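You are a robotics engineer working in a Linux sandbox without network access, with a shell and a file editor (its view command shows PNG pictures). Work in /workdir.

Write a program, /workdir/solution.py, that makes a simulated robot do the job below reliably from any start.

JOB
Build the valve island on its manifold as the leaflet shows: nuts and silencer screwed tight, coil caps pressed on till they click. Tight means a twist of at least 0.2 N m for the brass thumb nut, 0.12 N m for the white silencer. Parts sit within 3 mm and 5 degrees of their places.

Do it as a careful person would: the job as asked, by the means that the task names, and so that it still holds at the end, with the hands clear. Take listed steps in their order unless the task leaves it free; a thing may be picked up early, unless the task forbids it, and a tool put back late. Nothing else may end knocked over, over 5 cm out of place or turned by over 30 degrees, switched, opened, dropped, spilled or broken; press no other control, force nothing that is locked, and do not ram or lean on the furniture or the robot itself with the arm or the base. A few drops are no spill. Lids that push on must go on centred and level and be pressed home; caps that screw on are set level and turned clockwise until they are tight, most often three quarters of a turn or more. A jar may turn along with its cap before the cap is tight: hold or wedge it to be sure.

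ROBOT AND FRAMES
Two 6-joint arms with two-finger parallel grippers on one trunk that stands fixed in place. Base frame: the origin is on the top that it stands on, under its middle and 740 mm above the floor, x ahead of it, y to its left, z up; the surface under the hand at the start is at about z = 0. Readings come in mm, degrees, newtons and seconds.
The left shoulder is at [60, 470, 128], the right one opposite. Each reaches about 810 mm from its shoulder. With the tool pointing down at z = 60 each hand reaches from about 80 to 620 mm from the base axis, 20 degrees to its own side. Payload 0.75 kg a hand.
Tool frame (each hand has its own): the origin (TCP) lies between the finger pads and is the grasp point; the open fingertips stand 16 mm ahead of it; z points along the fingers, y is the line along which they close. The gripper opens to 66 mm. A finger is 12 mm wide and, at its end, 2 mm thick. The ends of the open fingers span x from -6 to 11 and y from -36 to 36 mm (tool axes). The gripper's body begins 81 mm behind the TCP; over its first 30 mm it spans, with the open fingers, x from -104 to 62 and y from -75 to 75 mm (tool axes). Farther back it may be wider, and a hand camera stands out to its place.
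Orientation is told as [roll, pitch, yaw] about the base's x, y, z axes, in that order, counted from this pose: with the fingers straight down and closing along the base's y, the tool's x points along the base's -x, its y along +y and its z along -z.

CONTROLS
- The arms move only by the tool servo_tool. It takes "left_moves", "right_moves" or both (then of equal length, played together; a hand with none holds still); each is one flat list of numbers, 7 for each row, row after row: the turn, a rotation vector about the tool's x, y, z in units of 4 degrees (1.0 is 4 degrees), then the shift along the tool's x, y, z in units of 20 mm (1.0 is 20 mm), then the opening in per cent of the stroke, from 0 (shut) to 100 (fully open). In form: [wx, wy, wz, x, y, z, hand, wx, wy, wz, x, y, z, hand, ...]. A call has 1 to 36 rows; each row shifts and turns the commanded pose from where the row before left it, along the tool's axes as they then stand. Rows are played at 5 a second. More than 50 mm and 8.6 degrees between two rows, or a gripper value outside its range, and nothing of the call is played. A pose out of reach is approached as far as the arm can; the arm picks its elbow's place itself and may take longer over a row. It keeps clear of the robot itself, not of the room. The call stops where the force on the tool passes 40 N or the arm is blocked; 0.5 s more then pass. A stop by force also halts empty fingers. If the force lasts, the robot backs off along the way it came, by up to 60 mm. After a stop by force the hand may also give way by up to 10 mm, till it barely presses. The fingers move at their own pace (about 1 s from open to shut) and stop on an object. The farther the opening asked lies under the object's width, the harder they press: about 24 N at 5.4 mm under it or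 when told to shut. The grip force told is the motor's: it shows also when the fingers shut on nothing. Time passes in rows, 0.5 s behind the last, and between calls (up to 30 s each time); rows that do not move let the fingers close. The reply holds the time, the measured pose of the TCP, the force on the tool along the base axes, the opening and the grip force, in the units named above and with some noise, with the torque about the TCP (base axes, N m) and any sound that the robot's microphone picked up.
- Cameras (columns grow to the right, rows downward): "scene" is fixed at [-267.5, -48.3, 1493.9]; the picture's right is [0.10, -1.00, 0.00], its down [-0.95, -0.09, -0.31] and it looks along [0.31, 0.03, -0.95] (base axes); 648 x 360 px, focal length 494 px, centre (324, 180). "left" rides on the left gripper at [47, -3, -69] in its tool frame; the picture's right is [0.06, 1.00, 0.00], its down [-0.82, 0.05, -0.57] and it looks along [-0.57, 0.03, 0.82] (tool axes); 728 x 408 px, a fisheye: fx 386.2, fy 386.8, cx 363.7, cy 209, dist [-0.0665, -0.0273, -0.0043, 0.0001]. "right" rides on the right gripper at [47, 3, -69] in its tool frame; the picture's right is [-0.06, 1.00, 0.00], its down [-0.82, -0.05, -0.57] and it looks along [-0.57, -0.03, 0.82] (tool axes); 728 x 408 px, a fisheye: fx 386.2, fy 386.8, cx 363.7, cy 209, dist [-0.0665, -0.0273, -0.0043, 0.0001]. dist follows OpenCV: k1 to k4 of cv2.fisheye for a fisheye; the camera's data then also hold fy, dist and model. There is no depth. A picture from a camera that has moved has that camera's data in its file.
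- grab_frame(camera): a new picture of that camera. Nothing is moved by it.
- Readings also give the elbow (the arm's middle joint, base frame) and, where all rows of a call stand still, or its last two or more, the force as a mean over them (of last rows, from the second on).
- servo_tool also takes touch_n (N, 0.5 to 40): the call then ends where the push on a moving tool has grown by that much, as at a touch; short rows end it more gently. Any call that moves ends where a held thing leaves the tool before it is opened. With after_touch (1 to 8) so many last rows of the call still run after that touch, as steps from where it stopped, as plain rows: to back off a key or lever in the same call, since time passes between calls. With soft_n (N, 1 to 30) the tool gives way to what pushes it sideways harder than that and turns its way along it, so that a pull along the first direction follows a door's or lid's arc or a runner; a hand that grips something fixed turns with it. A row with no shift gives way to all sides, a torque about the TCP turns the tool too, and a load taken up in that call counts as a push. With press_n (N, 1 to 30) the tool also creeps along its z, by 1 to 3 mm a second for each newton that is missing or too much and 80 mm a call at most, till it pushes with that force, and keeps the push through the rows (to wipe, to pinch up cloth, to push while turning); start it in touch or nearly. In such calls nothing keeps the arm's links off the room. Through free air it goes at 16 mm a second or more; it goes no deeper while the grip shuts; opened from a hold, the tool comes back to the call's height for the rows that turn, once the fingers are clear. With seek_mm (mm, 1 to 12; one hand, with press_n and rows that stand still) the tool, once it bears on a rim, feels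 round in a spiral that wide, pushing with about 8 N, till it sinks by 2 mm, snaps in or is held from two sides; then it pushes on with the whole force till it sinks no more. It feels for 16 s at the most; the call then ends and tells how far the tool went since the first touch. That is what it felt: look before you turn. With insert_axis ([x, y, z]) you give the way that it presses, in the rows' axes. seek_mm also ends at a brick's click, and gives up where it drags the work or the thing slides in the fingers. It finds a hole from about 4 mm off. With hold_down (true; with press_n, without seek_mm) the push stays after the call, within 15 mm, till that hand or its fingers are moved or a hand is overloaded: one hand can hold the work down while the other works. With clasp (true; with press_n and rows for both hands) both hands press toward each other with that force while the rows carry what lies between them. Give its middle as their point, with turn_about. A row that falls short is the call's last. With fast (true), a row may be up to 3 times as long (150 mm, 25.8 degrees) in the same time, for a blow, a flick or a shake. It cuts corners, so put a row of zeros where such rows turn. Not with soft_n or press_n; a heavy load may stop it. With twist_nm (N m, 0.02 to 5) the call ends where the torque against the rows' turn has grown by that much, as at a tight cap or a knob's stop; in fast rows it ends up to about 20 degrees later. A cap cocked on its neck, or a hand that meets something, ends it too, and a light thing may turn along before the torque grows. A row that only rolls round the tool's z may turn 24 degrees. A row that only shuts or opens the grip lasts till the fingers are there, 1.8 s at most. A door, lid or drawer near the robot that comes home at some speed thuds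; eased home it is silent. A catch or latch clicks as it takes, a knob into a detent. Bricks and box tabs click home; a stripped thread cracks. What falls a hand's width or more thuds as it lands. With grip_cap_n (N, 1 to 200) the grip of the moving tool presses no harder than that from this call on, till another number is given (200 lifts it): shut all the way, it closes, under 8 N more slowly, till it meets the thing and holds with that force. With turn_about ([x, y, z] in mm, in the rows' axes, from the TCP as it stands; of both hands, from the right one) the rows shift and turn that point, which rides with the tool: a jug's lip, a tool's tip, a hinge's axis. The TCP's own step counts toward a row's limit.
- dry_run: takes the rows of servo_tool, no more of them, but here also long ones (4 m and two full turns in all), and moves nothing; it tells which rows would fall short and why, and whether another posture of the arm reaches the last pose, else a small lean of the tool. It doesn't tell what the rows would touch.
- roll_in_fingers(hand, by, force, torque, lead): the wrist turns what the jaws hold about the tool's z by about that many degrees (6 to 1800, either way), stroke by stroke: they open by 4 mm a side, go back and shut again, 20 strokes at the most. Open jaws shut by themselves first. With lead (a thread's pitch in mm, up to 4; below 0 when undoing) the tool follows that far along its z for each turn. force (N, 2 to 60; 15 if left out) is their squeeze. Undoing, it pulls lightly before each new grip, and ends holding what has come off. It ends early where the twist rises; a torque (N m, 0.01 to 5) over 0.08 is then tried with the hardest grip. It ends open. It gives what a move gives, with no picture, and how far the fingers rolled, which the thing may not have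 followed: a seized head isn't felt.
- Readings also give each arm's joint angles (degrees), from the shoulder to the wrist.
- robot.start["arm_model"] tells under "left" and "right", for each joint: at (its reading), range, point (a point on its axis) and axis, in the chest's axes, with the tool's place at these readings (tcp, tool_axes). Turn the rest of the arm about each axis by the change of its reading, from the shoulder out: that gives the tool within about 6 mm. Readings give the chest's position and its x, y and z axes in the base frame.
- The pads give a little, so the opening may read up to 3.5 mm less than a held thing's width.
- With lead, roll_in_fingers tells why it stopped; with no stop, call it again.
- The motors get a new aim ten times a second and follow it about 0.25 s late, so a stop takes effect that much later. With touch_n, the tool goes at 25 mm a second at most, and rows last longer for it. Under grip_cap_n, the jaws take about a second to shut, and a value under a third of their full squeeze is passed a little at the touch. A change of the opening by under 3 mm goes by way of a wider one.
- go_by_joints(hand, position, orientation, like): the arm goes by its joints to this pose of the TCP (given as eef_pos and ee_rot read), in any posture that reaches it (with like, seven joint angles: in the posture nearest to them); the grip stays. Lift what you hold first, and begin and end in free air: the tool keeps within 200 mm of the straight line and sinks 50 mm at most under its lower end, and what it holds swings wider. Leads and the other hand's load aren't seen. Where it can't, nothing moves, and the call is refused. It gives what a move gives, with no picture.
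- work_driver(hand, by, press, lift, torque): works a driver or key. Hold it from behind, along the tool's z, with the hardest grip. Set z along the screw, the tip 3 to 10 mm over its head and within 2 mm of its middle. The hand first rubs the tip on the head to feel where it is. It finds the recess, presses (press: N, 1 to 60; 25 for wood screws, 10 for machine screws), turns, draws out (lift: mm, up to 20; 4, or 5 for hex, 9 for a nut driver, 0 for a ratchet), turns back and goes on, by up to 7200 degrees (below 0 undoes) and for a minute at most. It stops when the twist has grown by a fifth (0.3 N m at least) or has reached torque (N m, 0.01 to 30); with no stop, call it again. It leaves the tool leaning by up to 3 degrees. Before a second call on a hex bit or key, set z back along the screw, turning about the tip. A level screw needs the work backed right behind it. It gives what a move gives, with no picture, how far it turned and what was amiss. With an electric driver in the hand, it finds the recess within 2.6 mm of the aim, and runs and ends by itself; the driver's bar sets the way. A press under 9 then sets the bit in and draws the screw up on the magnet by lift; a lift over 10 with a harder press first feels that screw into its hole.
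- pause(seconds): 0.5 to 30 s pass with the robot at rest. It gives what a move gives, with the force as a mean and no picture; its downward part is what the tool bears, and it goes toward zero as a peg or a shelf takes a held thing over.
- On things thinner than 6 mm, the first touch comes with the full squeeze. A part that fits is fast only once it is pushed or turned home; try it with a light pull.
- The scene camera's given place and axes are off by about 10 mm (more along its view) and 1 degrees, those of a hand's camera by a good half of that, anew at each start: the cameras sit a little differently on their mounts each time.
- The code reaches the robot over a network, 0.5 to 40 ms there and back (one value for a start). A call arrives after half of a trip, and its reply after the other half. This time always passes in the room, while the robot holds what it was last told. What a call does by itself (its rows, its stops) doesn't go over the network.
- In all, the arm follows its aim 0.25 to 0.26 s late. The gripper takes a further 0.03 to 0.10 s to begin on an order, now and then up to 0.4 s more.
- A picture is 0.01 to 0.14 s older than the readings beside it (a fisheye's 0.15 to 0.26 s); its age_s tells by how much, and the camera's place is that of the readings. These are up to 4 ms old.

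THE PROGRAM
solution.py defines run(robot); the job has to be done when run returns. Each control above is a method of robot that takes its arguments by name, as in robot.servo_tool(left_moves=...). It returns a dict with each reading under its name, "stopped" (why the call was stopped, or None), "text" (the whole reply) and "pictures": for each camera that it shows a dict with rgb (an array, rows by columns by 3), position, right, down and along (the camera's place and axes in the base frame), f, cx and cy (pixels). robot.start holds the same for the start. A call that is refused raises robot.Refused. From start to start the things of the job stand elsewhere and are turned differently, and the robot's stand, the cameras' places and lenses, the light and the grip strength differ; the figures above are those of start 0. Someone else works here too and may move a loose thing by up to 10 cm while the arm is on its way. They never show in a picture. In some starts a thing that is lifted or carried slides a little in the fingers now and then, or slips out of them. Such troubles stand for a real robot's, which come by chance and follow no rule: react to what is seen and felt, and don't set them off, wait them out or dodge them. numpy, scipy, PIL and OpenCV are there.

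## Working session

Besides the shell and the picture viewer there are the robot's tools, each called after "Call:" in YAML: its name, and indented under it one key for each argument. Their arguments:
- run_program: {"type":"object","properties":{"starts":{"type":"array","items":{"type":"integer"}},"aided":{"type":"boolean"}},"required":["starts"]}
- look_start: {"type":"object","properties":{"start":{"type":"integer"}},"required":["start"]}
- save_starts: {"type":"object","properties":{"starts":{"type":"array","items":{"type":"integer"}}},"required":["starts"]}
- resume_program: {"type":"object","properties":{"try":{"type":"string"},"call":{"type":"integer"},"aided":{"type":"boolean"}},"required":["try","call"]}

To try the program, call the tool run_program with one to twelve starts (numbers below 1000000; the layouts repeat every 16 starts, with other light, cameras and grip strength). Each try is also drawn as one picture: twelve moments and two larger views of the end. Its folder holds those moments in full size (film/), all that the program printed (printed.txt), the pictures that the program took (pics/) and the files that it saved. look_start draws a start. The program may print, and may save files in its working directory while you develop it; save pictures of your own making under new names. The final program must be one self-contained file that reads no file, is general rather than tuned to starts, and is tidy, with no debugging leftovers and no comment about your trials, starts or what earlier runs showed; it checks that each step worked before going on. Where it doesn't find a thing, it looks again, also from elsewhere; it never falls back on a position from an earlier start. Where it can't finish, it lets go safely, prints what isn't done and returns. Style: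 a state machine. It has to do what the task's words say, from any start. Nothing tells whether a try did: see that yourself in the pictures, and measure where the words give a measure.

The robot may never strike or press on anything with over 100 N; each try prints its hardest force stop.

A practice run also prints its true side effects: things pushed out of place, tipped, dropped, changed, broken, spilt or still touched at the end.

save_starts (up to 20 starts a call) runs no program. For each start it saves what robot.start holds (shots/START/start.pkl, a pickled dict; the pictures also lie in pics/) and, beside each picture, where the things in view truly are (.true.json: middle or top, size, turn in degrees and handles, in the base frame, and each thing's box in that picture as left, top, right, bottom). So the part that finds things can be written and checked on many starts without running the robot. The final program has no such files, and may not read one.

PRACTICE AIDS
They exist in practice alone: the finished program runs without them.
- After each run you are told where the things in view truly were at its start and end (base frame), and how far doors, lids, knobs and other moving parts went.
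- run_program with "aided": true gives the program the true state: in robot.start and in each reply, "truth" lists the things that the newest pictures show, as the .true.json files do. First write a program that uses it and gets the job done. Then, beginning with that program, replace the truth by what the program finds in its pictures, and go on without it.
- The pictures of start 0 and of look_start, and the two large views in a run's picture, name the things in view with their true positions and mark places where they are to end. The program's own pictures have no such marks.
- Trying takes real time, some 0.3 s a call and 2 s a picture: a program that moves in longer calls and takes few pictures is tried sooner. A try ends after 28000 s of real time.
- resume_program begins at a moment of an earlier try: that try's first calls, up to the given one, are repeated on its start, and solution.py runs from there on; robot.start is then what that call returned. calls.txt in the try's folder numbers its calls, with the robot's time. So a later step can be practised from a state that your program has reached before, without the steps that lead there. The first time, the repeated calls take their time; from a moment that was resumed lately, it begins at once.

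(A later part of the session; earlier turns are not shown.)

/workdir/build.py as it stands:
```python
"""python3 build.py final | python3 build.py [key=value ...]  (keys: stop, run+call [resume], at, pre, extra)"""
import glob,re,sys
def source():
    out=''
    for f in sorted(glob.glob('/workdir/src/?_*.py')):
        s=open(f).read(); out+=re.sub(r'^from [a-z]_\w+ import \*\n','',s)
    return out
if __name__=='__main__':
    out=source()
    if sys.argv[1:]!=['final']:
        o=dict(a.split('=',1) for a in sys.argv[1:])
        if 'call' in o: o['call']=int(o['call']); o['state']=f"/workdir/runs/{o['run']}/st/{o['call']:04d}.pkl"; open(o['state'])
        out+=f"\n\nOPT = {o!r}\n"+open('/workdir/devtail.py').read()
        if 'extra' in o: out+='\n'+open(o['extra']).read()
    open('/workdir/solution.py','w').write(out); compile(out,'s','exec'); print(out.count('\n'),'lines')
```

```bash
cd /workdir && sed -n 291,600p src/f_job.py; cat devtail.py
```

```text
        with suppress(FellShort):
            arm.sink(tool)
        if arm.pose[2, 3] - tool[2, 3] > 7:
            part.dropped = True
            raise Trouble(f"the fingers cannot get down beside the {kind.name}")
        arm.grip(0, rows=4, aim=arm.relaxed(), grip_cap_n=200)
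        # The fingers centre and straighten the part; only its place along and up them is left as it was.
        off = to_vector(inverse(arm.pose) @ part.pose @ self.grasp.grip) * (0, 1, 0, 1, 0, 1)
        self.grip = self.grasp.grip @ inverse(from_vector(off))
        if not self.holds():
            raise Trouble(f"the fingers missed the {kind.name}")
        part.tried.clear()
        if self.grasp.drags:
            return self.drag
        arm.lift(25)
        return self.mount if self.spot is None else self.put_down

    def see_held(self, picture):
        """Finds how the part sits in the fingers, where it may have slid or tipped."""
        if not self.holds():
            raise Trouble(f"the {self.part.kind.name} has left the fingers")
        kind, tool = self.part.kind, picture.pose @ inverse(self.arm.calibration.mount)
        views, pose, pads = [(picture, kind.shape)], tool @ inverse(self.grip), tool @ shift(4, 0, 12)
        tipped = [pads @ turn(1, angle * DEG) @ inverse(pads) @ pose for angle in steps(10, 2 if kind is BAR else 5)]
        starts = scan(views, tipped, grid(steps(7, 0.7), [0], steps(7, 0.7)) @ tool[:3, :3].T, 2.5, every=3)
        fits = [fit(views, start, spread(0.6, 1.5), reaches=(6, 4, 3, 2, 2)) for start in (pose, starts[0][1], starts[1][1])]
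        found = max(fits, key=lambda each: each.support + 0.06 * (each is fits[0]))
        self.grip = inverse(found.pose) @ tool
        return found

    def see_island(self, picture, others):
        island = Group([(MANIFOLD, np.eye(4))] + [(part.kind.shape, part.pose) for part in self.parts if part.mounted])
        near = fit([(picture, island)], np.eye(4), spread(0.1, (0.6, 0.6, 0.3)), others, reaches=(5, 4, 3, 2, 2))
        far = fit([(picture, island)], np.eye(4), spread(0.3, 3), others, reaches=(14, 12, 10, 8, 6, 4, 3, 2, 2))
        return far if far.support > near.support + 0.06 else near

    def let_go(self):
        arm = self.arm
        self.part.pose, self.grip = standing(arm.pose @ inverse(self.grip)), None
        arm.play([arm.relaxed()])
        arm.grip(arm.width + 9)

    def back_off(self):
        self.arm.lift(self.grasp.depth + 12)

    def drag(self):
        """Lifts the bar's end a little and draws it to where the middle is free."""
        for pose, height in ((standing(self.part.pose), 6), (self.spot, 6), (self.spot, 0)):
            self.arm.glide(shift(z=height) @ pose @ self.grip, 4)
        self.let_go()
        self.back_off()
        return self.search

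    def put_down(self):
        arm = self.arm
        self.travel(shift(z=25) @ self.spot @ self.grip)
        self.see_held(arm.look())
        arm.glide(shift(z=-1.5) @ self.spot @ self.grip, 4)
        self.let_go()
        self.part.pose[2, 3] = self.spot[2, 3]
        self.back_off()
        return self.search if self.part.dropped else self.choose

    def aim_at_seat(self):
        """Looks at the held part and the island; returns the tool's pose that puts the part on its seat."""
        picture = self.arm.look()
        held = self.see_held(picture)
        return self.see_island(picture, [(self.part.kind.shape, held.pose)]).pose @ self.seat @ self.grip

    def lower(self, goal):
        """Lowers the held part to the goal in stages, till it bears on something."""
        arm = self.arm
        for height in [*np.arange(arm.meant[2, 3] - goal[2, 3] - 7, 0, -8), -2]:
            arm.glide(shift(z=height) @ goal, 3.6)
            if arm.pose[2, 3] - goal[2, 3] - height > 3.5:
                return

    def mount(self):
        """Lowers the held part onto its seat, and feels for the way in where it meets a rim."""
        arm, part, kind = self.arm, self.part, self.part.kind
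        self.seat = best_seat(arm, kind, self.grip, self.steps[0][1], self.things(part))[1]
        self.travel(shift(z=kind.entry + 15) @ self.seat @ self.grip)
        arm.sounds = ""

        def stuck():
            return arm.pose[2, 3] - goal[2, 3] > kind.short + 2.5

        for _ in range(3):
            goal = self.aim_at_seat()
            arm.land(shift(z=kind.entry + 2.5) @ goal, 0.7)
            self.lower(goal)
            if stuck():
                goal = self.aim_at_seat()
            if stuck() and apart(arm.pose, goal) < 3 and arm.seek() and stuck():
                self.lower(shift(*(arm.pose - goal)[:2, 3]) @ goal)
            if not stuck():
                break
            arm.lift(goal[2, 3] + kind.entry + 12 - arm.meant[2, 3])
        else:
            raise Trouble(f"the {kind.name} does not go on")
        part.fast = kind is CAP and self.push_home(12)
        self.let_go()
        if kind.twist:
            return self.screw
        self.back_off()
        return self.check

    def push_home(self, force):
        """Pushes down step by step, up to that force; tells whether the cap has clicked."""
        arm = self.arm
        for _ in range(6):
            if "snap" not in arm.sounds and arm.push < force:
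                arm.glide(shift(z=-4) @ arm.meant, 2)
        return "snap" in arm.sounds

    def take_for_turning(self, angle):
        """Takes the round part on its seat anew, upright and with the last joint at this angle."""
        arm, kind = self.arm, self.part.kind
        pose = turning_pose(arm, kind, shift(z=2) @ self.seat) @ turn(2, angle) @ shift(x=-1.5)
        arm.grip(kind.width + 12)
        if np.linalg.norm((arm.meant - pose)[:3, 3]) > 4 or tilt(arm.meant @ DOWN) > 2 * DEG:
            arm.glide(shift(z=4) @ pose @ turn(2, arm.goal[5] - angle), 3)
        arm.roll_to(angle)
        if apart(arm.pose, pose) > 1.5 or abs(arm.pose[2, 3] - pose[2, 3]) > 2.2:
            arm.land(pose, 1.3, tries=2)
        arm.grip(0, grip_cap_n=kind.squeeze)
        if abs(arm.width - kind.width) > 4:
            raise Trouble(f"the fingers missed the {kind.name}")

    def screw(self):
        """Turns the part down stroke by stroke, till the twist rises."""
        self.effort += 2
        try:
            for _ in range(14):
                self.take_for_turning(-145 * DEG)
                self.arm.roll_to(125 * DEG, step=12 * DEG, twist_nm=0.1)
                if self.arm.twist > 0.14:
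                    break
        except Seated:
            pass
        return self.tighten

    def tighten(self):
        """Turns on by small steps, till the wrist feels well over the twist that makes the part tight."""
        arm, kind, twist = self.arm, self.part.kind, 0.0
        ample = 1.25 * kind.twist + 0.07
        for _ in range(3):
            self.take_for_turning(np.clip(arm.goal[5], -145 * DEG, 90 * DEG))
            start, last = arm.pose, arm.goal[5] + 50 * DEG
            while twist < ample and arm.goal[5] < last and apart(arm.pose, start) < 4.5:
                arm.roll_to(arm.goal[5] + 3.5 * DEG)
                twist = max(twist, arm.twist)
            if not 0.14 < twist < ample:
                break
        arm.grip(kind.width + 12)
        if twist < kind.twist + 0.05:
            return self.screw
        self.part.fast = True
        self.back_off()
        return self.check

    def press(self):
        """Pushes on a cap's top with the shut fingers."""
        arm = self.arm
        top = shift(*self.seat[:3, 3] + CAP.top * UP - arm.meant[:3, 3]) @ arm.meant @ shift(*-TIPS)
        arm.glide(shift(z=14) @ top)
        arm.grip(0, grip_cap_n=200)
        arm.land(shift(z=8) @ top, 1.0)
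        arm.glide(shift(z=-3) @ top, 2)
        self.part.fast = self.push_home(18) or arm.push > 15
        arm.lift(22)
        arm.grip(CAP.width + 8)
        return self.check

    def see_seated(self, pictures):
        """The part's pose on the island if the pictures together show it over its seat, else None."""
        kind, seat, others = self.part.kind, self.seat, self.things(self.part)
        views = [(picture, kind.shape) for picture in pictures]
        start = scan(views, [seat], grid(steps(3, 0.75), steps(3, 0.75), steps(8, 0.75)), 2, others)[0][1]
        fits = [fit(views, pose, spread(1, 1), others) for pose in (seat, start)]
        found = max(fits, key=lambda each: each.support + 0.05 * (each is fits[0]))
        off = to_vector(inverse(seat) @ found.pose)
        low_enough = abs(off[5]) < 2.4 or (kind.twist or kind is CAP) and not self.part.fast
        centred = np.hypot(*off[3:5]) < 2.4 and np.linalg.norm(off[:3]) < 4 * DEG
        return found.pose if found.support > 0.47 and centred and low_enough else None

    def check(self):
        """Looks whether the part sits on its seat; in doubt, or after a drop, also from other sides."""
        part, kind, seat = self.part, self.part.kind, self.seat
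        pictures, yaw = [], heading(self.arm.meant @ DOWN)
        for swings in ((), (30, -30, 0), (-70, 70, -45, 45)):
            for picture in self.look_at(apply(seat, kind.top * UP), 170, yaw + np.array(swings) * DEG) if swings else [self.arm.look()]:
                picture.pose = inverse(self.see_island(picture, [(kind.shape, seat)]).pose) @ picture.pose
                pictures.append(picture)
            pose = self.see_seated(pictures)
            if pose is not None and (swings or not part.dropped):
                break
        if pose is None and not part.fast:
            print(f"The {kind.name} does not sit on its seat.")
            part.dropped = True
            return self.search
        if not part.fast and (kind.twist or kind is CAP):
            part.pose = pose
            self.travel(shift(z=30) @ turning_pose(self.arm, kind, seat), kind.width + 12, floor=0)
            return self.screw if kind.twist else self.press
        part.pose, part.mounted = seat if pose is None else shift(*pose[:2, 3], seat[2, 3]) @ turn(2, heading(pose)), True
        self.steps.pop(0)
        self.part, self.seat, self.effort = None, None, 0
        return self.choose

    # -- when something has gone wrong

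    def search(self):
        """Looks from four sides round the place where the part was last, and again from nearer if it has fallen far."""
        part, kind, self.seat = self.part, self.part.kind, None
        place, scale = apply(part.pose, kind.middle * UP), 0.75 if part.confirmed else 1
        self.use(min(self.arms, key=lambda arm: arm.radius(place)))
        line = np.arctan2(*(place - self.arm.shoulder)[1::-1])
        pictures = self.look_across(part.pose) if kind is BAR else []
        for swing, pitch, distance in ((-85, 0, 220), (85, 0, 220), (40, 25, 290), (-30, 25, 290)):
            yaws, pitches = line + swing * DEG * np.array([1, 0.6, 0.3]), pitch + np.array([0, -15, 15, -30])
            pictures += self.look_at(place, scale * distance, yaws, pitches, low=-0.1)
        self.parts.remove(part)
        if part.dropped:
            again = find_fallen(pictures, kind, self.things(), part.pose)
        elif (found := identify(pictures, kind, part.pose, self.things())).support > 0.55:
            again = [Part(kind, found.pose)]
        else:
            again = find_parts(pictures, kind, 1, self.things(), 0.55, near=part.pose)
        if not again or len(part.tried) > 4:
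            self.shunned[kind].append(part.pose)
            self.lost |= {kind} if part.dropped else set()
            self.part, self.effort = None, self.effort + 5
            return self.survey
        part.pose, part.confirmed = again[0].pose, True
        self.parts.append(part)
        return self.search if part.dropped and np.linalg.norm(apply(part.pose, kind.middle * UP) - place) > 30 else self.choose

    def recover(self):
        """Frees the hand after a trouble, and takes up the work from what can be seen."""
        arm, part = self.arm, self.part
        if self.grip is not None or self.seat is not None:
            part.dropped = True
        if self.holds():
            arm.lift(part.kind.entry + 15 if self.seat is not None else 10)
            spot = self.relay_spot(self.grasp)
            self.spot, self.seat = part.pose if spot is None else spot, None
            return self.put_down
        if self.grip is not None:
            last, self.grip = arm.pose @ inverse(self.grip), None
            part.pose = level(last) if self.seat is not None and apart(last, self.seat) < 5 else shift(z=-last[2, 3]) @ level(last)
        arm.grip(max(arm.width + 8, arm.opening))
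        with suppress(FellShort):
            arm.lift(np.clip(200 - arm.pose[2, 3], 0, 40))
        if not self.calibrated:
            self.effort += 15
            return self.calibrate
        if part is None:
            return self.survey
        return self.check if self.seat is not None and apart(part.pose, self.seat) < 5 else self.search

    def finish(self):
        """Lets go of what is still held, parks the arms and tells what is left."""
        try:
            if self.holds():
                self.recover()()
            self.travel(self.view_pose(self.arm, PARK))
        except (Trouble, self.robot.Refused) as trouble:
            print(f"Trouble: {trouble}")
        print("Not done: " + ", ".join(kind.name for kind, _ in self.steps) if self.steps else "The valve island is built.")


def run(robot):
    job = Job(robot)
    job.run(job.calibrate)


# ================= DEV =================
import pickle as _pk, os as _os, json as _js, time as _tm, sys as _sys, traceback as _tb
np.set_printoptions(precision=2, suppress=True, linewidth=200)
class Rec:
    def __init__(s, robot, n=0):
        s.r, s.n, s.start, s.Refused = robot, n, robot.start, robot.Refused
        s.f = open('log.pks', 'wb'); s.t = open('trace.txt', 'w', buffering=1); s.t0 = _tm.time(); s.dump('start', {}, robot.start)
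    def dump(s, name, kw, r):
        r = dict(r); r['pictures'] = {k: {a: b for a, b in v.items() if a != 'rgb'} for k, v in (r.get('pictures') or {}).items()}
        _pk.dump((s.n, name, kw, r, ARMS()), s.f); s.f.flush()
    def __getattr__(s, name):
        if name.startswith('__'): raise AttributeError(name)
        def call(**kw):
            t = _tm.time()
            try: r = getattr(s.r, name)(**kw)
            except s.Refused as e:
                s.n += 1; s.dump(name, kw, {'refused': str(e)}); LOG('REFUSED', name, e); raise
            s.n += 1; s.dump(name, kw, r)
            h = kw.get('hand') or kw.get('camera') or ('left' if 'left_moves' in kw else 'right')
            o = {k: (len(v) // 7 if k.endswith('moves') else v) for k, v in kw.items() if k not in ('hand', 'camera', 'position', 'orientation', 'like', 'insert_axis')}
            a = ARM.get(h); x = ''
            if h + '_eef_pos' in r and a:
                T = a.calibration.tool(joints_for(h, tool_reading(r, h))); x = f"{T[:3, 3].round(1)} e{(T - a.meant)[:3, 3].round(1)} w{r[h + '_width']} g{r[h + '_grasp_force']} F{r[h + '_force']} T{-tool_reading(r, h)[:3, 2] @ r[h + '_ft_torque']:.2f} t{r['t']}"
            extra = [l for l in r['text'].split('\n') if l and not l.startswith(('t:', 'left_', 'right_', 'chest', 'truth', 'left joints', 'right joints'))] if name != 'grab_frame' else ''
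            s.t.write(f"  #{s.n} {name[:5]} {h[0]} {' '.join(f'{k[-7:]}={v}' for k, v in o.items())} {x} {extra or ''} [{_tm.time() - t:.1f}]\n")
            return r
        return call
ARM, REC = {}, []
def ARMS(): return {h: dict(aim=a.aim.copy(), goal=a.goal.copy(), ways=a.ways.copy(), sag=a.sag.copy(), opening=a.opening) for h, a in ARM.items() if hasattr(a, 'aim_known')}
def LOG(*a):
    if REC: REC[0].t.write(' '.join(map(str, a)) + '\n')
def dv(T):
    v = to_vector(T); v[:3] /= DEG; return v
def xyh(T): return np.r_[T[:3, 3], heading(T) / DEG]
_init = Arm.__init__
def _ai(s, robot, side): _init(s, robot, side); ARM[side] = s
Arm.__init__ = _ai
class _P(_pk.Pickler):
    def persistent_id(s, o):
        if isinstance(o, Rec): return 'robot'
        if isinstance(o, (Shape, Kind)):
            for k, v in globals().items():
                if v is o: return k
                if isinstance(v, Kind) and v.shape is o: return k + '.shape'
        if isinstance(o, np.ndarray) and o.shape[:2] == (408, 728): return 'None'
        if isinstance(o, type) and globals().get(o.__name__) is o and o.__module__ == __name__: return o.__name__
class _U(_pk.Unpickler):
    def persistent_load(s, k): return REC[0] if k == 'robot' else eval(k)
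def draw(p, things=(), s=1.5, others=(), gamma=.75, text=None):
    im = cv2.resize((255 * (p.rgb / 255.) ** gamma).astype(np.uint8), None, fx=s, fy=s, interpolation=cv2.INTER_CUBIC)
    for sh, T, oth in things:
        _, uv, n, t = p.edges(sh, T, oth)
        if not len(uv): continue
        d, w = p.nearest_edges(uv, n, t, 2)
        for u, g in zip(uv, (abs(d) < 1) & (w > 0)): cv2.circle(im, tuple(np.round(((u + .5) * s - .5) * 16).astype(int).tolist()), 10, (0, 255, 0) if g else (255, 0, 0), -1, cv2.LINE_AA, 4)
    if text: cv2.putText(im, text, (5, 18), 0, .55, (255, 255, 0), 1, cv2.LINE_AA)
    return im
def nameof(sh): return next((k.name for k in KINDS if k.shape is sh), 'manifold' if sh is MANIFOLD else 'group' if isinstance(sh, Group) else 'shape')
_fit = fit; FITS = {}; QUIET = [0]
def fit(views, pose, doubt, others=(), *a, **k):
    f = _fit(views, pose, doubt, others, *a, **k); p, sh = views[0]
    if not QUIET[0] and REC:
        LOG(f"    fit {nameof(sh)} s{f.support:.2f} n{f.points} at {xyh(f.pose)} tilt {tilt(f.pose) / DEG:.1f} d {dv(inverse(pose) @ f.pose)}")
        if FITS.get('p') is not p: FITS.update(p=p, l={}, n=REC[0].n)
        key = nameof(sh), round(f.pose[0, 3] / 15), round(f.pose[1, 3] / 15)
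        if key not in FITS['l'] or FITS['l'][key][0] < f.support: FITS['l'][key] = f.support, (sh, f.pose, others)
        FITS['dirty'] = True
    return f
def flush():
    if FITS.get('dirty'):
        _os.makedirs('dbg', exist_ok=True); FITS['dirty'] = False
        cv2.imwrite(f"dbg/{FITS['n']:04d}.jpg", draw(FITS['p'], [v[1] for v in FITS['l'].values()], text=f"#{FITS['n']} " + ' '.join(f'{k[0]} {v[0]:.2f}' for k, v in FITS['l'].items()))[..., ::-1])
_look = Arm.look
def _lk(s): flush(); return _look(s)
Arm.look = _lk
_fp = find_parts
def find_parts(*a, **k):
    QUIET[0] += 1; t = _tm.process_time()
    try: r = _fp(*a, **k)
    finally: QUIET[0] -= 1
    LOG('  found', a[1].name, *[xyh(p.pose).round() for p in r], f'{_tm.process_time() - t:.1f}s'); return r
_settle = Arm.land
def _st(s, goal, *a, **k):
    r = _settle(s, goal, *a, **k); LOG('    landed', goal[:3, 3], dv(inverse(goal) @ s.pose), 'sag', s.sag / DEG); return r
Arm.land = _st
def wrap(job_class):
    def make(name, f):
        def state(job):
            flush(); _os.makedirs('st', exist_ok=True); r = REC[0]
            with open(f'st/{r.n:04d}.pkl', 'wb') as h: _P(h).dump((job, name))
            k = job.steps[0] if job.steps else None
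            LOG(f"== {name} @{r.n} real {_tm.time() - r.t0:.0f} cpu {_tm.process_time():.0f}", k[0].name + str(k[1][:2, 3]) if k else '', 'part', xyh(job.part.pose) if job.part else '')
            if OPT.get('stop') and eval(OPT['stop']): raise SystemExit
            try: return f(job)
            except Exception as e: LOG('!! ', name, repr(e)); raise
        state.__name__ = name; return state
    for name in STATES:
        if hasattr(job_class, name): setattr(job_class, name, make(name, getattr(job_class, name)))
STATES = 'calibrate survey choose approach pick drag put_down mount screw tighten press check search recover finish'.split()
wrap(Job)
_run = run
def run(robot):
    rec = Rec(robot, OPT.get('call', 0)); REC[:] = [rec]
    try:
        if OPT.get('state'):
            job, name = _U(open(OPT['state'], 'rb')).load()
            for a in job.arms:
                ARM[a.side] = a
            if OPT.get('pre'): exec(OPT['pre'], globals(), dict(job=job))
            job.run(getattr(job, OPT.get('at', name)))
        else:
            job = Job(rec); K = int(_os.getcwd().split('start')[-1])
            if OPT.get('only'): job.steps = [job.steps[i] for i in eval(OPT['only']).get(K, range(20))]
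            job.run(job.calibrate)
    except SystemExit: pass
    except Exception: LOG(_tb.format_exc()); print(_tb.format_exc()[-600:])
    flush(); print('real', round(_tm.time() - rec.t0), 'cpu', round(_tm.process_time()), 'calls', rec.n)
```

```bash
cd /workdir && cp -r src src_027 && python3 build.py && df -h /workdir | tail -1 && du -sh runs && cat st.py
```

```text
2139 lines
/dev/vda        252G   22G   60G  27% /
16G	runs
"""st.py RUNPREFIX : one line per mounted part"""
import sys,glob,re
for d in sorted(glob.glob(f'/workdir/runs/{sys.argv[1]}*')):
    if not __import__("os").path.exists(d+"/trace.txt"): continue
    print(d.split('/')[-1]); line=''; state=None; best={}
    def flush():
        global line,best
        for k,v in best.items(): line+=f' {v[1]}'
        best={}
    for l in open(d+'/trace.txt'):
        l=re.sub(r' +',' ',l)
        m=re.match(r'== (\w+) @(\d+) real (\d+) cpu \d+ ?([a-z ]*)',l)
        if m:
            flush(); state=m[1]
            if state=='choose':
                if line.strip(): print(line[:int(sys.argv[2]) if len(sys.argv)>2 else 230])
                line=f' @{m[2]} {m[4].split()[-1] if m[4].split() else ""}:'
            else: line+=' '+{'approach':'A','pick':'P','mount':'M','check':'C','put_down':'D'}.get(state,state.upper())
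        elif l.startswith('!!'): flush(); line+=' !!'+l.split('(',1)[-1][1:40]
        elif 'grab_' in l: flush()
        elif l.startswith(' fit') and state in('approach','mount','check','put_down'):
            m=re.match(r' fit ([a-z ]+) s([\d.]+) n(\d+) at \[([^]]*)\] tilt ([\d.]+) d \[([^]]*)\]',l); s=float(m[2]); k=m[1]
            if k=='group': continue
            dd=[float(x) for x in m[6].split()]
            txt=f"{s:.2f}"+(f"(t{m[5]})" if float(m[5])>2.5 and state!='approach' else '')
            if k not in best or best[k][0]<s: best[k]=s,txt
        elif 'seek_mm' in l: line+=' seek'
    flush(); print(line[:230])
```

Call:
run_program:
  starts: [112,113,115,117,120,131]
  aided: true

```text
start 112: the program ran to its end; ended at 1635 s after 904 calls; force stops 0; side effects: none; picture: runs/027_start112/film.png
truly, at the start (base frame, mm): green seal plate middle [330.0, 339.0, 16.0], turned -90.0 degrees; blue valve middle [70.0, 313.0, 32.0], turned 109.0 degrees; black coil middle [291.0, -343.0, 15.0], turned 10.0 degrees; green seal plate middle [330.0, 283.0, 16.0], turned -90.0 degrees; silver valve middle [227.0, 413.0, 32.0], turned 80.0 degrees; black coil middle [493.0, -496.0, 15.0], turned -58.0 degrees; green seal plate middle [330.0, 227.0, 16.0], turned -90.0 degrees; silver valve middle [442.0, 239.0, 32.0], turned -48.0 degrees; black coil middle [389.0, -185.0, 15.0], turned -174.0 degrees; green seal plate middle [330.0, 171.0, 16.0], turned -90.0 degrees; blue valve middle [174.0, 288.0, 32.0], turned -130.0 degrees; black coil middle [339.0, -256.0, 15.0], turned 134.0 degrees; clamp bar middle [140.0, -10.0, 10.0], turned -112.0 degrees; yellow coil cap middle [44.0, -281.0, 7.0], turned -60.0 degrees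; yellow coil cap middle [479.0, -297.0, 7.0], turned -78.0 degrees; yellow coil cap middle [204.0, -302.0, 7.0], turned 70.0 degrees
truly, at the end (base frame, mm): green seal plate middle [271.0, -127.0, 34.0], turned 90.0 degrees; blue valve middle [270.0, -127.0, 67.0], turned -90.0 degrees; black coil middle [282.0, -79.0, 74.0], turned -90.0 degrees; green seal plate middle [271.0, -79.0, 34.0], turned -90.0 degrees; silver valve middle [270.0, -79.0, 67.0], turned -90.0 degrees; black coil middle [281.0, -126.0, 74.0], turned -92.0 degrees; green seal plate middle [271.0, -31.0, 34.0], turned -90.0 degrees; silver valve middle [270.0, -31.0, 67.0], turned -90.0 degrees; black coil middle [282.0, 17.0, 74.0], turned -90.0 degrees; blue valve middle [270.0, 17.0, 67.0], turned -90.0 degrees; black coil middle [282.0, -30.0, 74.0], turned -89.0 degrees; clamp bar middle [248.0, -55.0, 63.0], turned -90.0 degrees; yellow coil cap middle [287.0, -31.0, 97.0], turned -60.0 degrees; yellow coil cap middle [287.0, -127.0, 97.0], turned -18.0 degrees; yellow coil cap middle [287.0, 17.0, 97.0], turned 70.0 degrees; yellow coil cap middle [287.0, -79.0, 97.0], turned -50.0 degrees
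Trouble: the silver valve does not go on
The valve island is built.
real 1699 cpu 231 calls 904

start 113: the program ran to its end; ended at 1629 s after 831 calls; force stops 0; side effects: none; picture: runs/027_start113/film.png
truly, at the start (base frame, mm): green seal plate middle [430.0, 339.0, 16.0], turned -90.0 degrees; blue valve middle [264.0, 356.0, 32.0], turned 154.0 degrees; black coil middle [277.0, -204.0, 15.0], turned 93.0 degrees; green seal plate middle [430.0, 283.0, 16.0], turned -90.0 degrees; silver valve middle [266.0, 248.0, 32.0], turned -13.0 degrees; black coil middle [302.0, -155.0, 15.0], turned 81.0 degrees; green seal plate middle [430.0, 227.0, 16.0], turned -90.0 degrees; silver valve middle [451.0, -25.0, 32.0], turned -92.0 degrees; black coil middle [204.0, -296.0, 15.0], turned 175.0 degrees; green seal plate middle [429.0, 169.0, 16.0], turned -96.0 degrees; blue valve middle [551.0, 291.0, 32.0], turned 122.0 degrees; black coil middle [260.0, -390.0, 15.0], turned -68.0 degrees; clamp bar middle [213.0, -17.0, 4.0], turned -91.0 degrees; yellow coil cap middle [121.0, 7.0, 7.0], turned 137.0 degrees; yellow coil cap middle [164.0, -101.0, 7.0], turned -174.0 degrees; yellow coil cap middle [387.0, -354.0, 7.0], turned 4.0 degrees
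truly, at the end (base frame, mm): green seal plate middle [370.0, -127.0, 34.0], turned -90.0 degrees; blue valve middle [370.0, -127.0, 67.0], turned -90.0 degrees; black coil middle [382.0, 18.0, 74.0], turned -90.0 degrees; green seal plate middle [370.0, -79.0, 34.0], turned -90.0 degrees; silver valve middle [370.0, -79.0, 67.0], turned -90.0 degrees; black coil middle [382.0, -126.0, 74.0], turned -90.0 degrees; silver valve middle [370.0, -31.0, 67.0], turned -90.0 degrees; black coil middle [382.0, -30.0, 74.0], turned -90.0 degrees; blue valve middle [370.0, 17.0, 67.0], turned -90.0 degrees; black coil middle [382.0, -78.0, 74.0], turned -90.0 degrees; clamp bar middle [349.0, -54.0, 63.0], turned 90.0 degrees; yellow coil cap middle [387.0, -127.0, 97.0], turned 162.0 degrees; yellow coil cap middle [387.0, 17.0, 98.0], turned -174.0 degrees; yellow coil cap middle [387.0, -79.0, 97.0], turned 5.0 degrees; yellow coil cap middle [387.0, -31.0, 97.0], turned 126.0 degrees; brass thumb nut middle [348.0, -175.0, 74.0], turned 149.0 degrees
Trouble: stopped in row 1 (left hand): the held thing left the tool; the commanded pose is now the measured one
The valve island is built.
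real 1707 cpu 251 calls 831

start 115: the program ran to its end; ended at 1776 s after 909 calls; force stops 0; side effects: none; picture: runs/027_start115/film.png
truly, at the start (base frame, mm): green seal plate middle [430.0, 439.0, 16.0], turned -90.0 degrees; blue valve middle [320.0, 363.0, 32.0], turned 84.0 degrees; black coil middle [338.0, -123.0, 15.0], turned 175.0 degrees; green seal plate middle [429.0, 387.0, 16.0], turned -90.0 degrees; silver valve middle [188.0, 358.0, 32.0], turned -47.0 degrees; black coil middle [103.0, -271.0, 15.0], turned 96.0 degrees; green seal plate middle [430.0, 327.0, 16.0], turned -90.0 degrees; silver valve middle [166.0, 124.0, 32.0], turned 139.0 degrees; black coil middle [436.0, -125.0, 15.0], turned 144.0 degrees; green seal plate middle [429.0, 271.0, 16.0], turned -96.0 degrees; blue valve middle [551.0, 464.0, 32.0], turned 49.0 degrees; black coil middle [244.0, -373.0, 15.0], turned 31.0 degrees; clamp bar middle [267.0, 25.0, 10.0], turned -102.0 degrees; yellow coil cap middle [316.0, -267.0, 7.0], turned 121.0 degrees; yellow coil cap middle [166.0, -31.0, 7.0], turned -147.0 degrees; yellow coil cap middle [414.0, -472.0, 7.0], turned -104.0 degrees
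truly, at the end (base frame, mm): green seal plate middle [371.0, -27.0, 34.0], turned -90.0 degrees; blue valve middle [370.0, 117.0, 67.0], turned -90.0 degrees; black coil middle [382.0, 117.0, 74.0], turned -90.0 degrees; silver valve middle [370.0, 21.0, 67.0], turned -90.0 degrees; black coil middle [382.0, 69.0, 74.0], turned -90.0 degrees; silver valve middle [370.0, 69.0, 67.0], turned -90.0 degrees; black coil middle [382.0, -27.0, 74.0], turned -90.0 degrees; green seal plate middle [370.0, 117.0, 34.0], turned -90.0 degrees; blue valve middle [370.0, -27.0, 67.0], turned -90.0 degrees; black coil middle [381.0, 21.0, 74.0], turned -90.0 degrees; clamp bar middle [348.0, 46.0, 63.0], turned -90.0 degrees; yellow coil cap middle [387.0, 21.0, 97.0], turned 151.0 degrees; yellow coil cap middle [387.0, 117.0, 97.0], turned -150.0 degrees; yellow coil cap middle [387.0, -27.0, 97.0], turned -104.0 degrees; yellow coil cap middle [387.0, 69.0, 97.0], turned -161.0 degrees; brass thumb nut middle [348.0, -75.0, 74.0], turned -20.0 degrees
Trouble: stopped in row 1 (left hand): the held thing left the tool; the commanded pose is now the measured one
The valve island is built.
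real 1815 cpu 225 calls 909

start 117: the program ran to its end; ended at 1669 s after 824 calls; force stops 0; side effects: none; picture: runs/027_start117/film.png
truly, at the start (base frame, mm): green seal plate middle [430.0, 439.0, 16.0], turned -90.0 degrees; blue valve middle [221.0, 238.0, 32.0], turned 115.0 degrees; black coil middle [170.0, 144.0, 15.0], turned 161.0 degrees; green seal plate middle [430.0, 383.0, 16.0], turned -90.0 degrees; silver valve middle [309.0, 473.0, 32.0], turned 152.0 degrees; black coil middle [313.0, -147.0, 15.0], turned 79.0 degrees; green seal plate middle [430.0, 327.0, 16.0], turned -90.0 degrees; silver valve middle [156.0, 18.0, 32.0], turned 117.0 degrees; black coil middle [437.0, -94.0, 15.0], turned -108.0 degrees; green seal plate middle [430.0, 271.0, 16.0], turned -90.0 degrees; blue valve middle [191.0, 319.0, 32.0], turned -70.0 degrees; black coil middle [413.0, -161.0, 15.0], turned -114.0 degrees; clamp bar middle [254.0, 42.0, 12.0], turned -95.0 degrees; yellow coil cap middle [483.0, 140.0, 7.0], turned 132.0 degrees; yellow coil cap middle [620.0, -147.0, 7.0], turned 130.0 degrees; yellow coil cap middle [299.0, -411.0, 7.0], turned -158.0 degrees
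truly, at the end (base frame, mm): green seal plate middle [370.0, -27.0, 34.0], turned -90.0 degrees; blue valve middle [370.0, 117.0, 67.0], turned -90.0 degrees; black coil middle [382.0, 116.0, 74.0], turned -90.0 degrees; green seal plate middle [371.0, 21.0, 34.0], turned -90.0 degrees; silver valve middle [370.0, 21.0, 67.0], turned -89.0 degrees; black coil middle [382.0, 21.0, 74.0], turned -89.0 degrees; silver valve middle [370.0, 69.0, 67.0], turned -90.0 degrees; black coil middle [382.0, 69.0, 74.0], turned -90.0 degrees; green seal plate middle [371.0, 116.0, 34.0], turned -90.0 degrees; blue valve middle [370.0, -27.0, 67.0], turned -90.0 degrees; black coil middle [381.0, -26.0, 74.0], turned -90.0 degrees; clamp bar middle [347.0, 45.0, 63.0], turned 90.0 degrees; yellow coil cap middle [387.0, 117.0, 97.0], turned 72.0 degrees; yellow coil cap middle [387.0, -27.0, 97.0], turned 129.0 degrees; yellow coil cap middle [387.0, 21.0, 97.0], turned -127.0 degrees; yellow coil cap middle [387.0, 69.0, 97.0], turned 133.0 degrees
The valve island is built.
real 1730 cpu 201 calls 824

start 120: the program ran to its end; ended at 1605 s after 832 calls; force stops 0; side effects: none; picture: runs/027_start120/film.png
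truly, at the start (base frame, mm): green seal plate middle [430.0, 339.0, 16.0], turned -90.0 degrees; blue valve middle [174.0, 102.0, 32.0], turned -72.0 degrees; black coil middle [536.0, -526.0, 15.0], turned -20.0 degrees; green seal plate middle [430.0, 283.0, 16.0], turned -90.0 degrees; silver valve middle [340.0, 240.0, 32.0], turned 146.0 degrees; black coil middle [500.0, -389.0, 15.0], turned 58.0 degrees; green seal plate middle [429.0, 216.0, 16.0], turned -88.0 degrees; silver valve middle [342.0, 328.0, 32.0], turned -167.0 degrees; black coil middle [308.0, -199.0, 15.0], turned -151.0 degrees; green seal plate middle [430.0, 171.0, 16.0], turned -90.0 degrees; blue valve middle [242.0, 413.0, 32.0], turned -91.0 degrees; black coil middle [179.0, -123.0, 15.0], turned -74.0 degrees; clamp bar middle [257.0, -38.0, 12.0], turned -89.0 degrees; yellow coil cap middle [436.0, -88.0, 7.0], turned -48.0 degrees; yellow coil cap middle [466.0, -199.0, 7.0], turned 177.0 degrees; yellow coil cap middle [452.0, -250.0, 7.0], turned 117.0 degrees
truly, at the end (base frame, mm): green seal plate middle [369.0, -127.0, 34.0], turned -90.0 degrees; blue valve middle [370.0, 17.0, 67.0], turned -90.0 degrees; black coil middle [382.0, -79.0, 74.0], turned -91.0 degrees; green seal plate middle [370.0, -79.0, 34.0], turned -91.0 degrees; silver valve middle [370.0, -30.0, 67.0], turned -90.0 degrees; black coil middle [381.0, -30.0, 74.0], turned -90.0 degrees; silver valve middle [370.0, -79.0, 67.0], turned -90.0 degrees; black coil middle [382.0, -126.0, 74.0], turned -90.0 degrees; blue valve middle [370.0, -127.0, 67.0], turned -90.0 degrees; black coil middle [381.0, 17.0, 74.0], turned -90.0 degrees; clamp bar middle [348.0, -55.0, 63.0], turned -90.0 degrees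; yellow coil cap middle [387.0, -79.0, 97.0], turned 132.0 degrees; yellow coil cap middle [387.0, 17.0, 97.0], turned 147.0 degrees; yellow coil cap middle [387.0, -30.0, 97.0], turned 117.0 degrees; yellow coil cap middle [387.0, -127.0, 97.0], turned 155.0 degrees; brass thumb nut middle [348.0, 65.0, 74.0], turned 165.0 degrees
The valve island is built.
real 1659 cpu 207 calls 832

start 131: the program ran to its end; ended at 1651 s after 828 calls; force stops 0; side effects: none; picture: runs/027_start131/film.png
truly, at the start (base frame, mm): green seal plate middle [430.0, 439.0, 16.0], turned -90.0 degrees; blue valve middle [320.0, 363.0, 32.0], turned 84.0 degrees; black coil middle [338.0, -123.0, 15.0], turned 175.0 degrees; green seal plate middle [429.0, 387.0, 16.0], turned -90.0 degrees; silver valve middle [188.0, 358.0, 32.0], turned -47.0 degrees; black coil middle [103.0, -271.0, 15.0], turned 96.0 degrees; green seal plate middle [430.0, 327.0, 16.0], turned -90.0 degrees; silver valve middle [166.0, 124.0, 32.0], turned 139.0 degrees; black coil middle [436.0, -125.0, 15.0], turned 144.0 degrees; green seal plate middle [429.0, 271.0, 16.0], turned -96.0 degrees; blue valve middle [551.0, 464.0, 32.0], turned 49.0 degrees; black coil middle [244.0, -373.0, 15.0], turned 31.0 degrees; clamp bar middle [267.0, 25.0, 10.0], turned -102.0 degrees; yellow coil cap middle [316.0, -267.0, 7.0], turned 121.0 degrees; yellow coil cap middle [166.0, -31.0, 7.0], turned -147.0 degrees; yellow coil cap middle [414.0, -472.0, 7.0], turned -104.0 degrees
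truly, at the end (base frame, mm): green seal plate middle [371.0, -28.0, 34.0], turned -90.0 degrees; blue valve middle [370.0, 117.0, 67.0], turned -89.0 degrees; black coil middle [382.0, 117.0, 74.0], turned -90.0 degrees; green seal plate middle [371.0, 21.0, 34.0], turned -90.0 degrees; silver valve middle [370.0, 21.0, 67.0], turned -90.0 degrees; black coil middle [382.0, 69.0, 74.0], turned -90.0 degrees; silver valve middle [370.0, 69.0, 67.0], turned -90.0 degrees; black coil middle [382.0, -27.0, 74.0], turned -90.0 degrees; green seal plate middle [371.0, 117.0, 34.0], turned -90.0 degrees; blue valve middle [370.0, -27.0, 67.0], turned -90.0 degrees; black coil middle [382.0, 21.0, 74.0], turned -90.0 degrees; clamp bar middle [349.0, 44.0, 63.0], turned 90.0 degrees; yellow coil cap middle [387.0, 21.0, 97.0], turned 151.0 degrees; yellow coil cap middle [387.0, 117.0, 97.0], turned -147.0 degrees; yellow coil cap middle [387.0, -27.0, 97.0], turned -104.0 degrees; yellow coil cap middle [387.0, 69.0, 97.0], turned -161.0 degrees
Trouble: the fingers missed the brass nut
The valve island is built.
real 1654 cpu 213 calls 828
```

View /workdir/runs/027_start112/film.png

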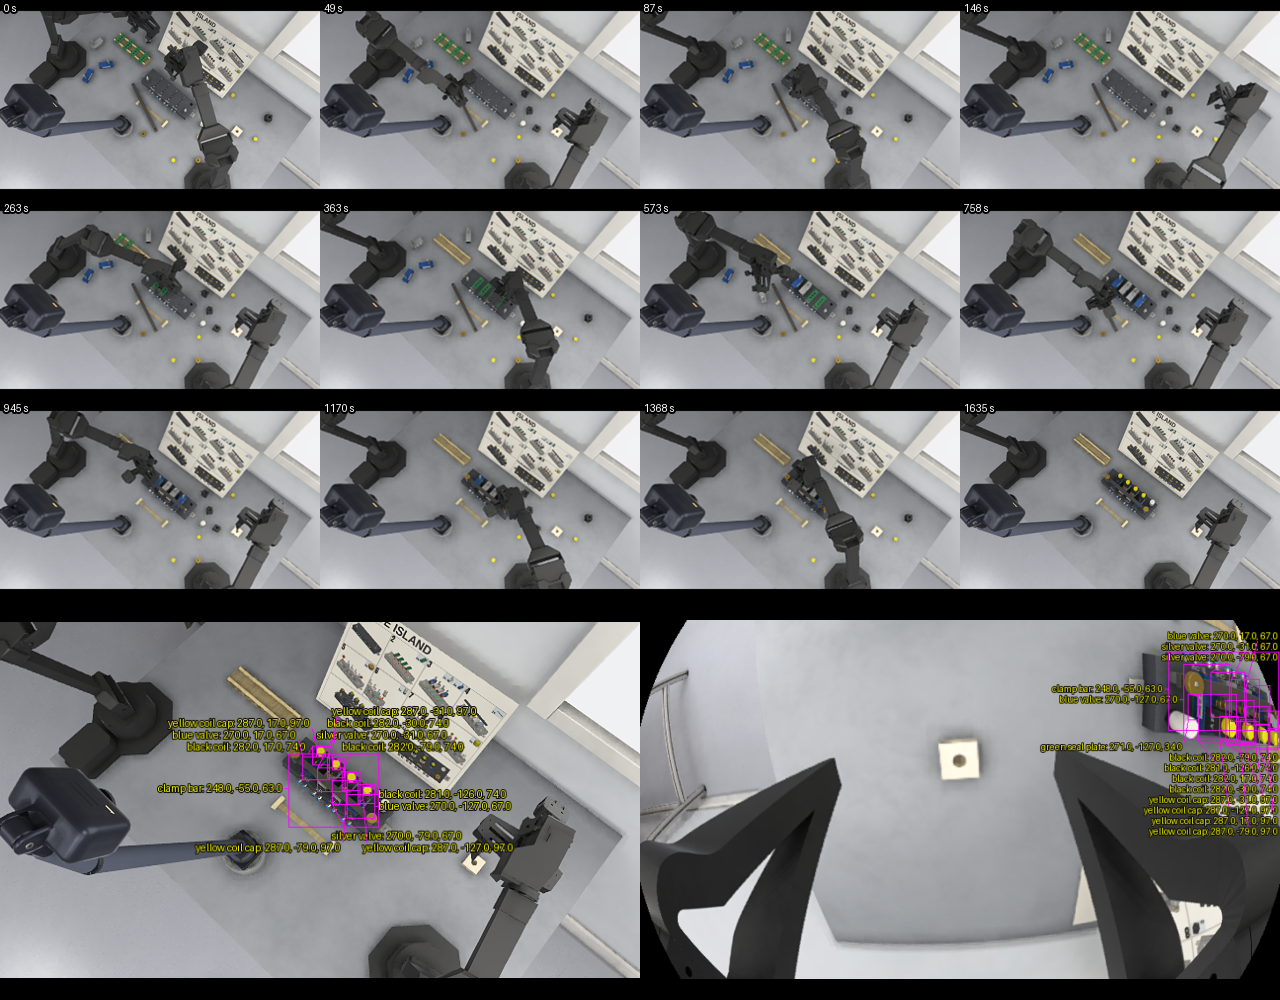

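```bash
cd /workdir && python3 st.py 027 150 | grep -E '^027|!!|SEARCH|seek|SURVEY|PRESS|\(t' 
```

```text
027_start112
 CALIBRATE SURVEY
 @261 valve: A 0.80 P M 0.81 0.74 0.77 0.78 0.78 0.80 !!the silver valve does not go on')
 RECOVER D 0.82 SEARCH
 @317 valve: A 0.94 P M 0.80 seek 0.80 C 0.92 0.79
 @791 coil: A 0.88 P M 0.85 seek 0.82 C 0.87
027_start113
 CALIBRATE SURVEY
 @121 plate: A 0.99 P M 0.93 seek 0.94 C 1.00
 @314 valve: A 0.72 P D !!stopped in row 1 (left hand): the held  RECOVER SEARCH
 @342 valve: A 0.82 P D 0.86 SEARCH
027_start115
 CALIBRATE SURVEY
 @124 plate: A 0.93 P M 1.00 seek 0.99 C 0.99
 @149 plate: A 0.89 P M 0.97 seek 0.98 C 0.97
 @172 plate: A 0.95 P M 0.92 seek 0.94 C 0.98
 @219 valve: A 0.89 P M 0.66 seek 0.69 C 0.78
 @243 valve: A 0.82 P M 0.66 seek 0.68 C 0.76
 @265 valve: A 0.95 P M !!stopped in row 1 (left hand): the held  RECOVER SEARCH
 @292 valve: A 0.94 P M 0.82 seek 0.81 C 0.87
 @674 coil: A 0.07 SEARCH
027_start117
 CALIBRATE SURVEY
 @123 plate: A 0.94 P M 0.93 seek 0.91 C 0.98
 @192 valve: A 0.95 P M 0.91 seek 0.90 C 0.90
 @280 bar: A 0.87 P M 0.96 seek 0.90(t5.1) C 0.85
 @547 coil: A 0.81 P M 0.76 seek 0.73 C 0.78
 @667 coil: A 0.92 P M 0.85 seek 0.88 C 0.85
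 @758 cap: A 0.95 P M 0.96 seek 0.93 C 0.94
027_start120
 CALIBRATE SURVEY
 @346 bar: A 0.91 P M 0.93 0.94(t6.2) 0.94(t5.3) seek 0.96 C 0.87
 @461 nut: A 0.78 0.94 P M 0.85 0.57(t8.8) 0.78(t15.4) SCREW TIGHTEN C 0.78
 @738 cap: A 0.93 P M 0.96 seek 0.94 C 0.90
 @808 cap: A 0.97 P M 0.91 seek 0.90(t4.7) C 0.95
027_start131
 CALIBRATE SURVEY
 @166 plate: A 1.00 P M 0.96 seek 0.96 C 0.99
 @211 valve: A 0.89 P M 0.66 seek 0.72 C 0.81
 @306 nut: A 0.84 P !!the fingers missed the brass nut')
 RECOVER SEARCH SEARCH
```

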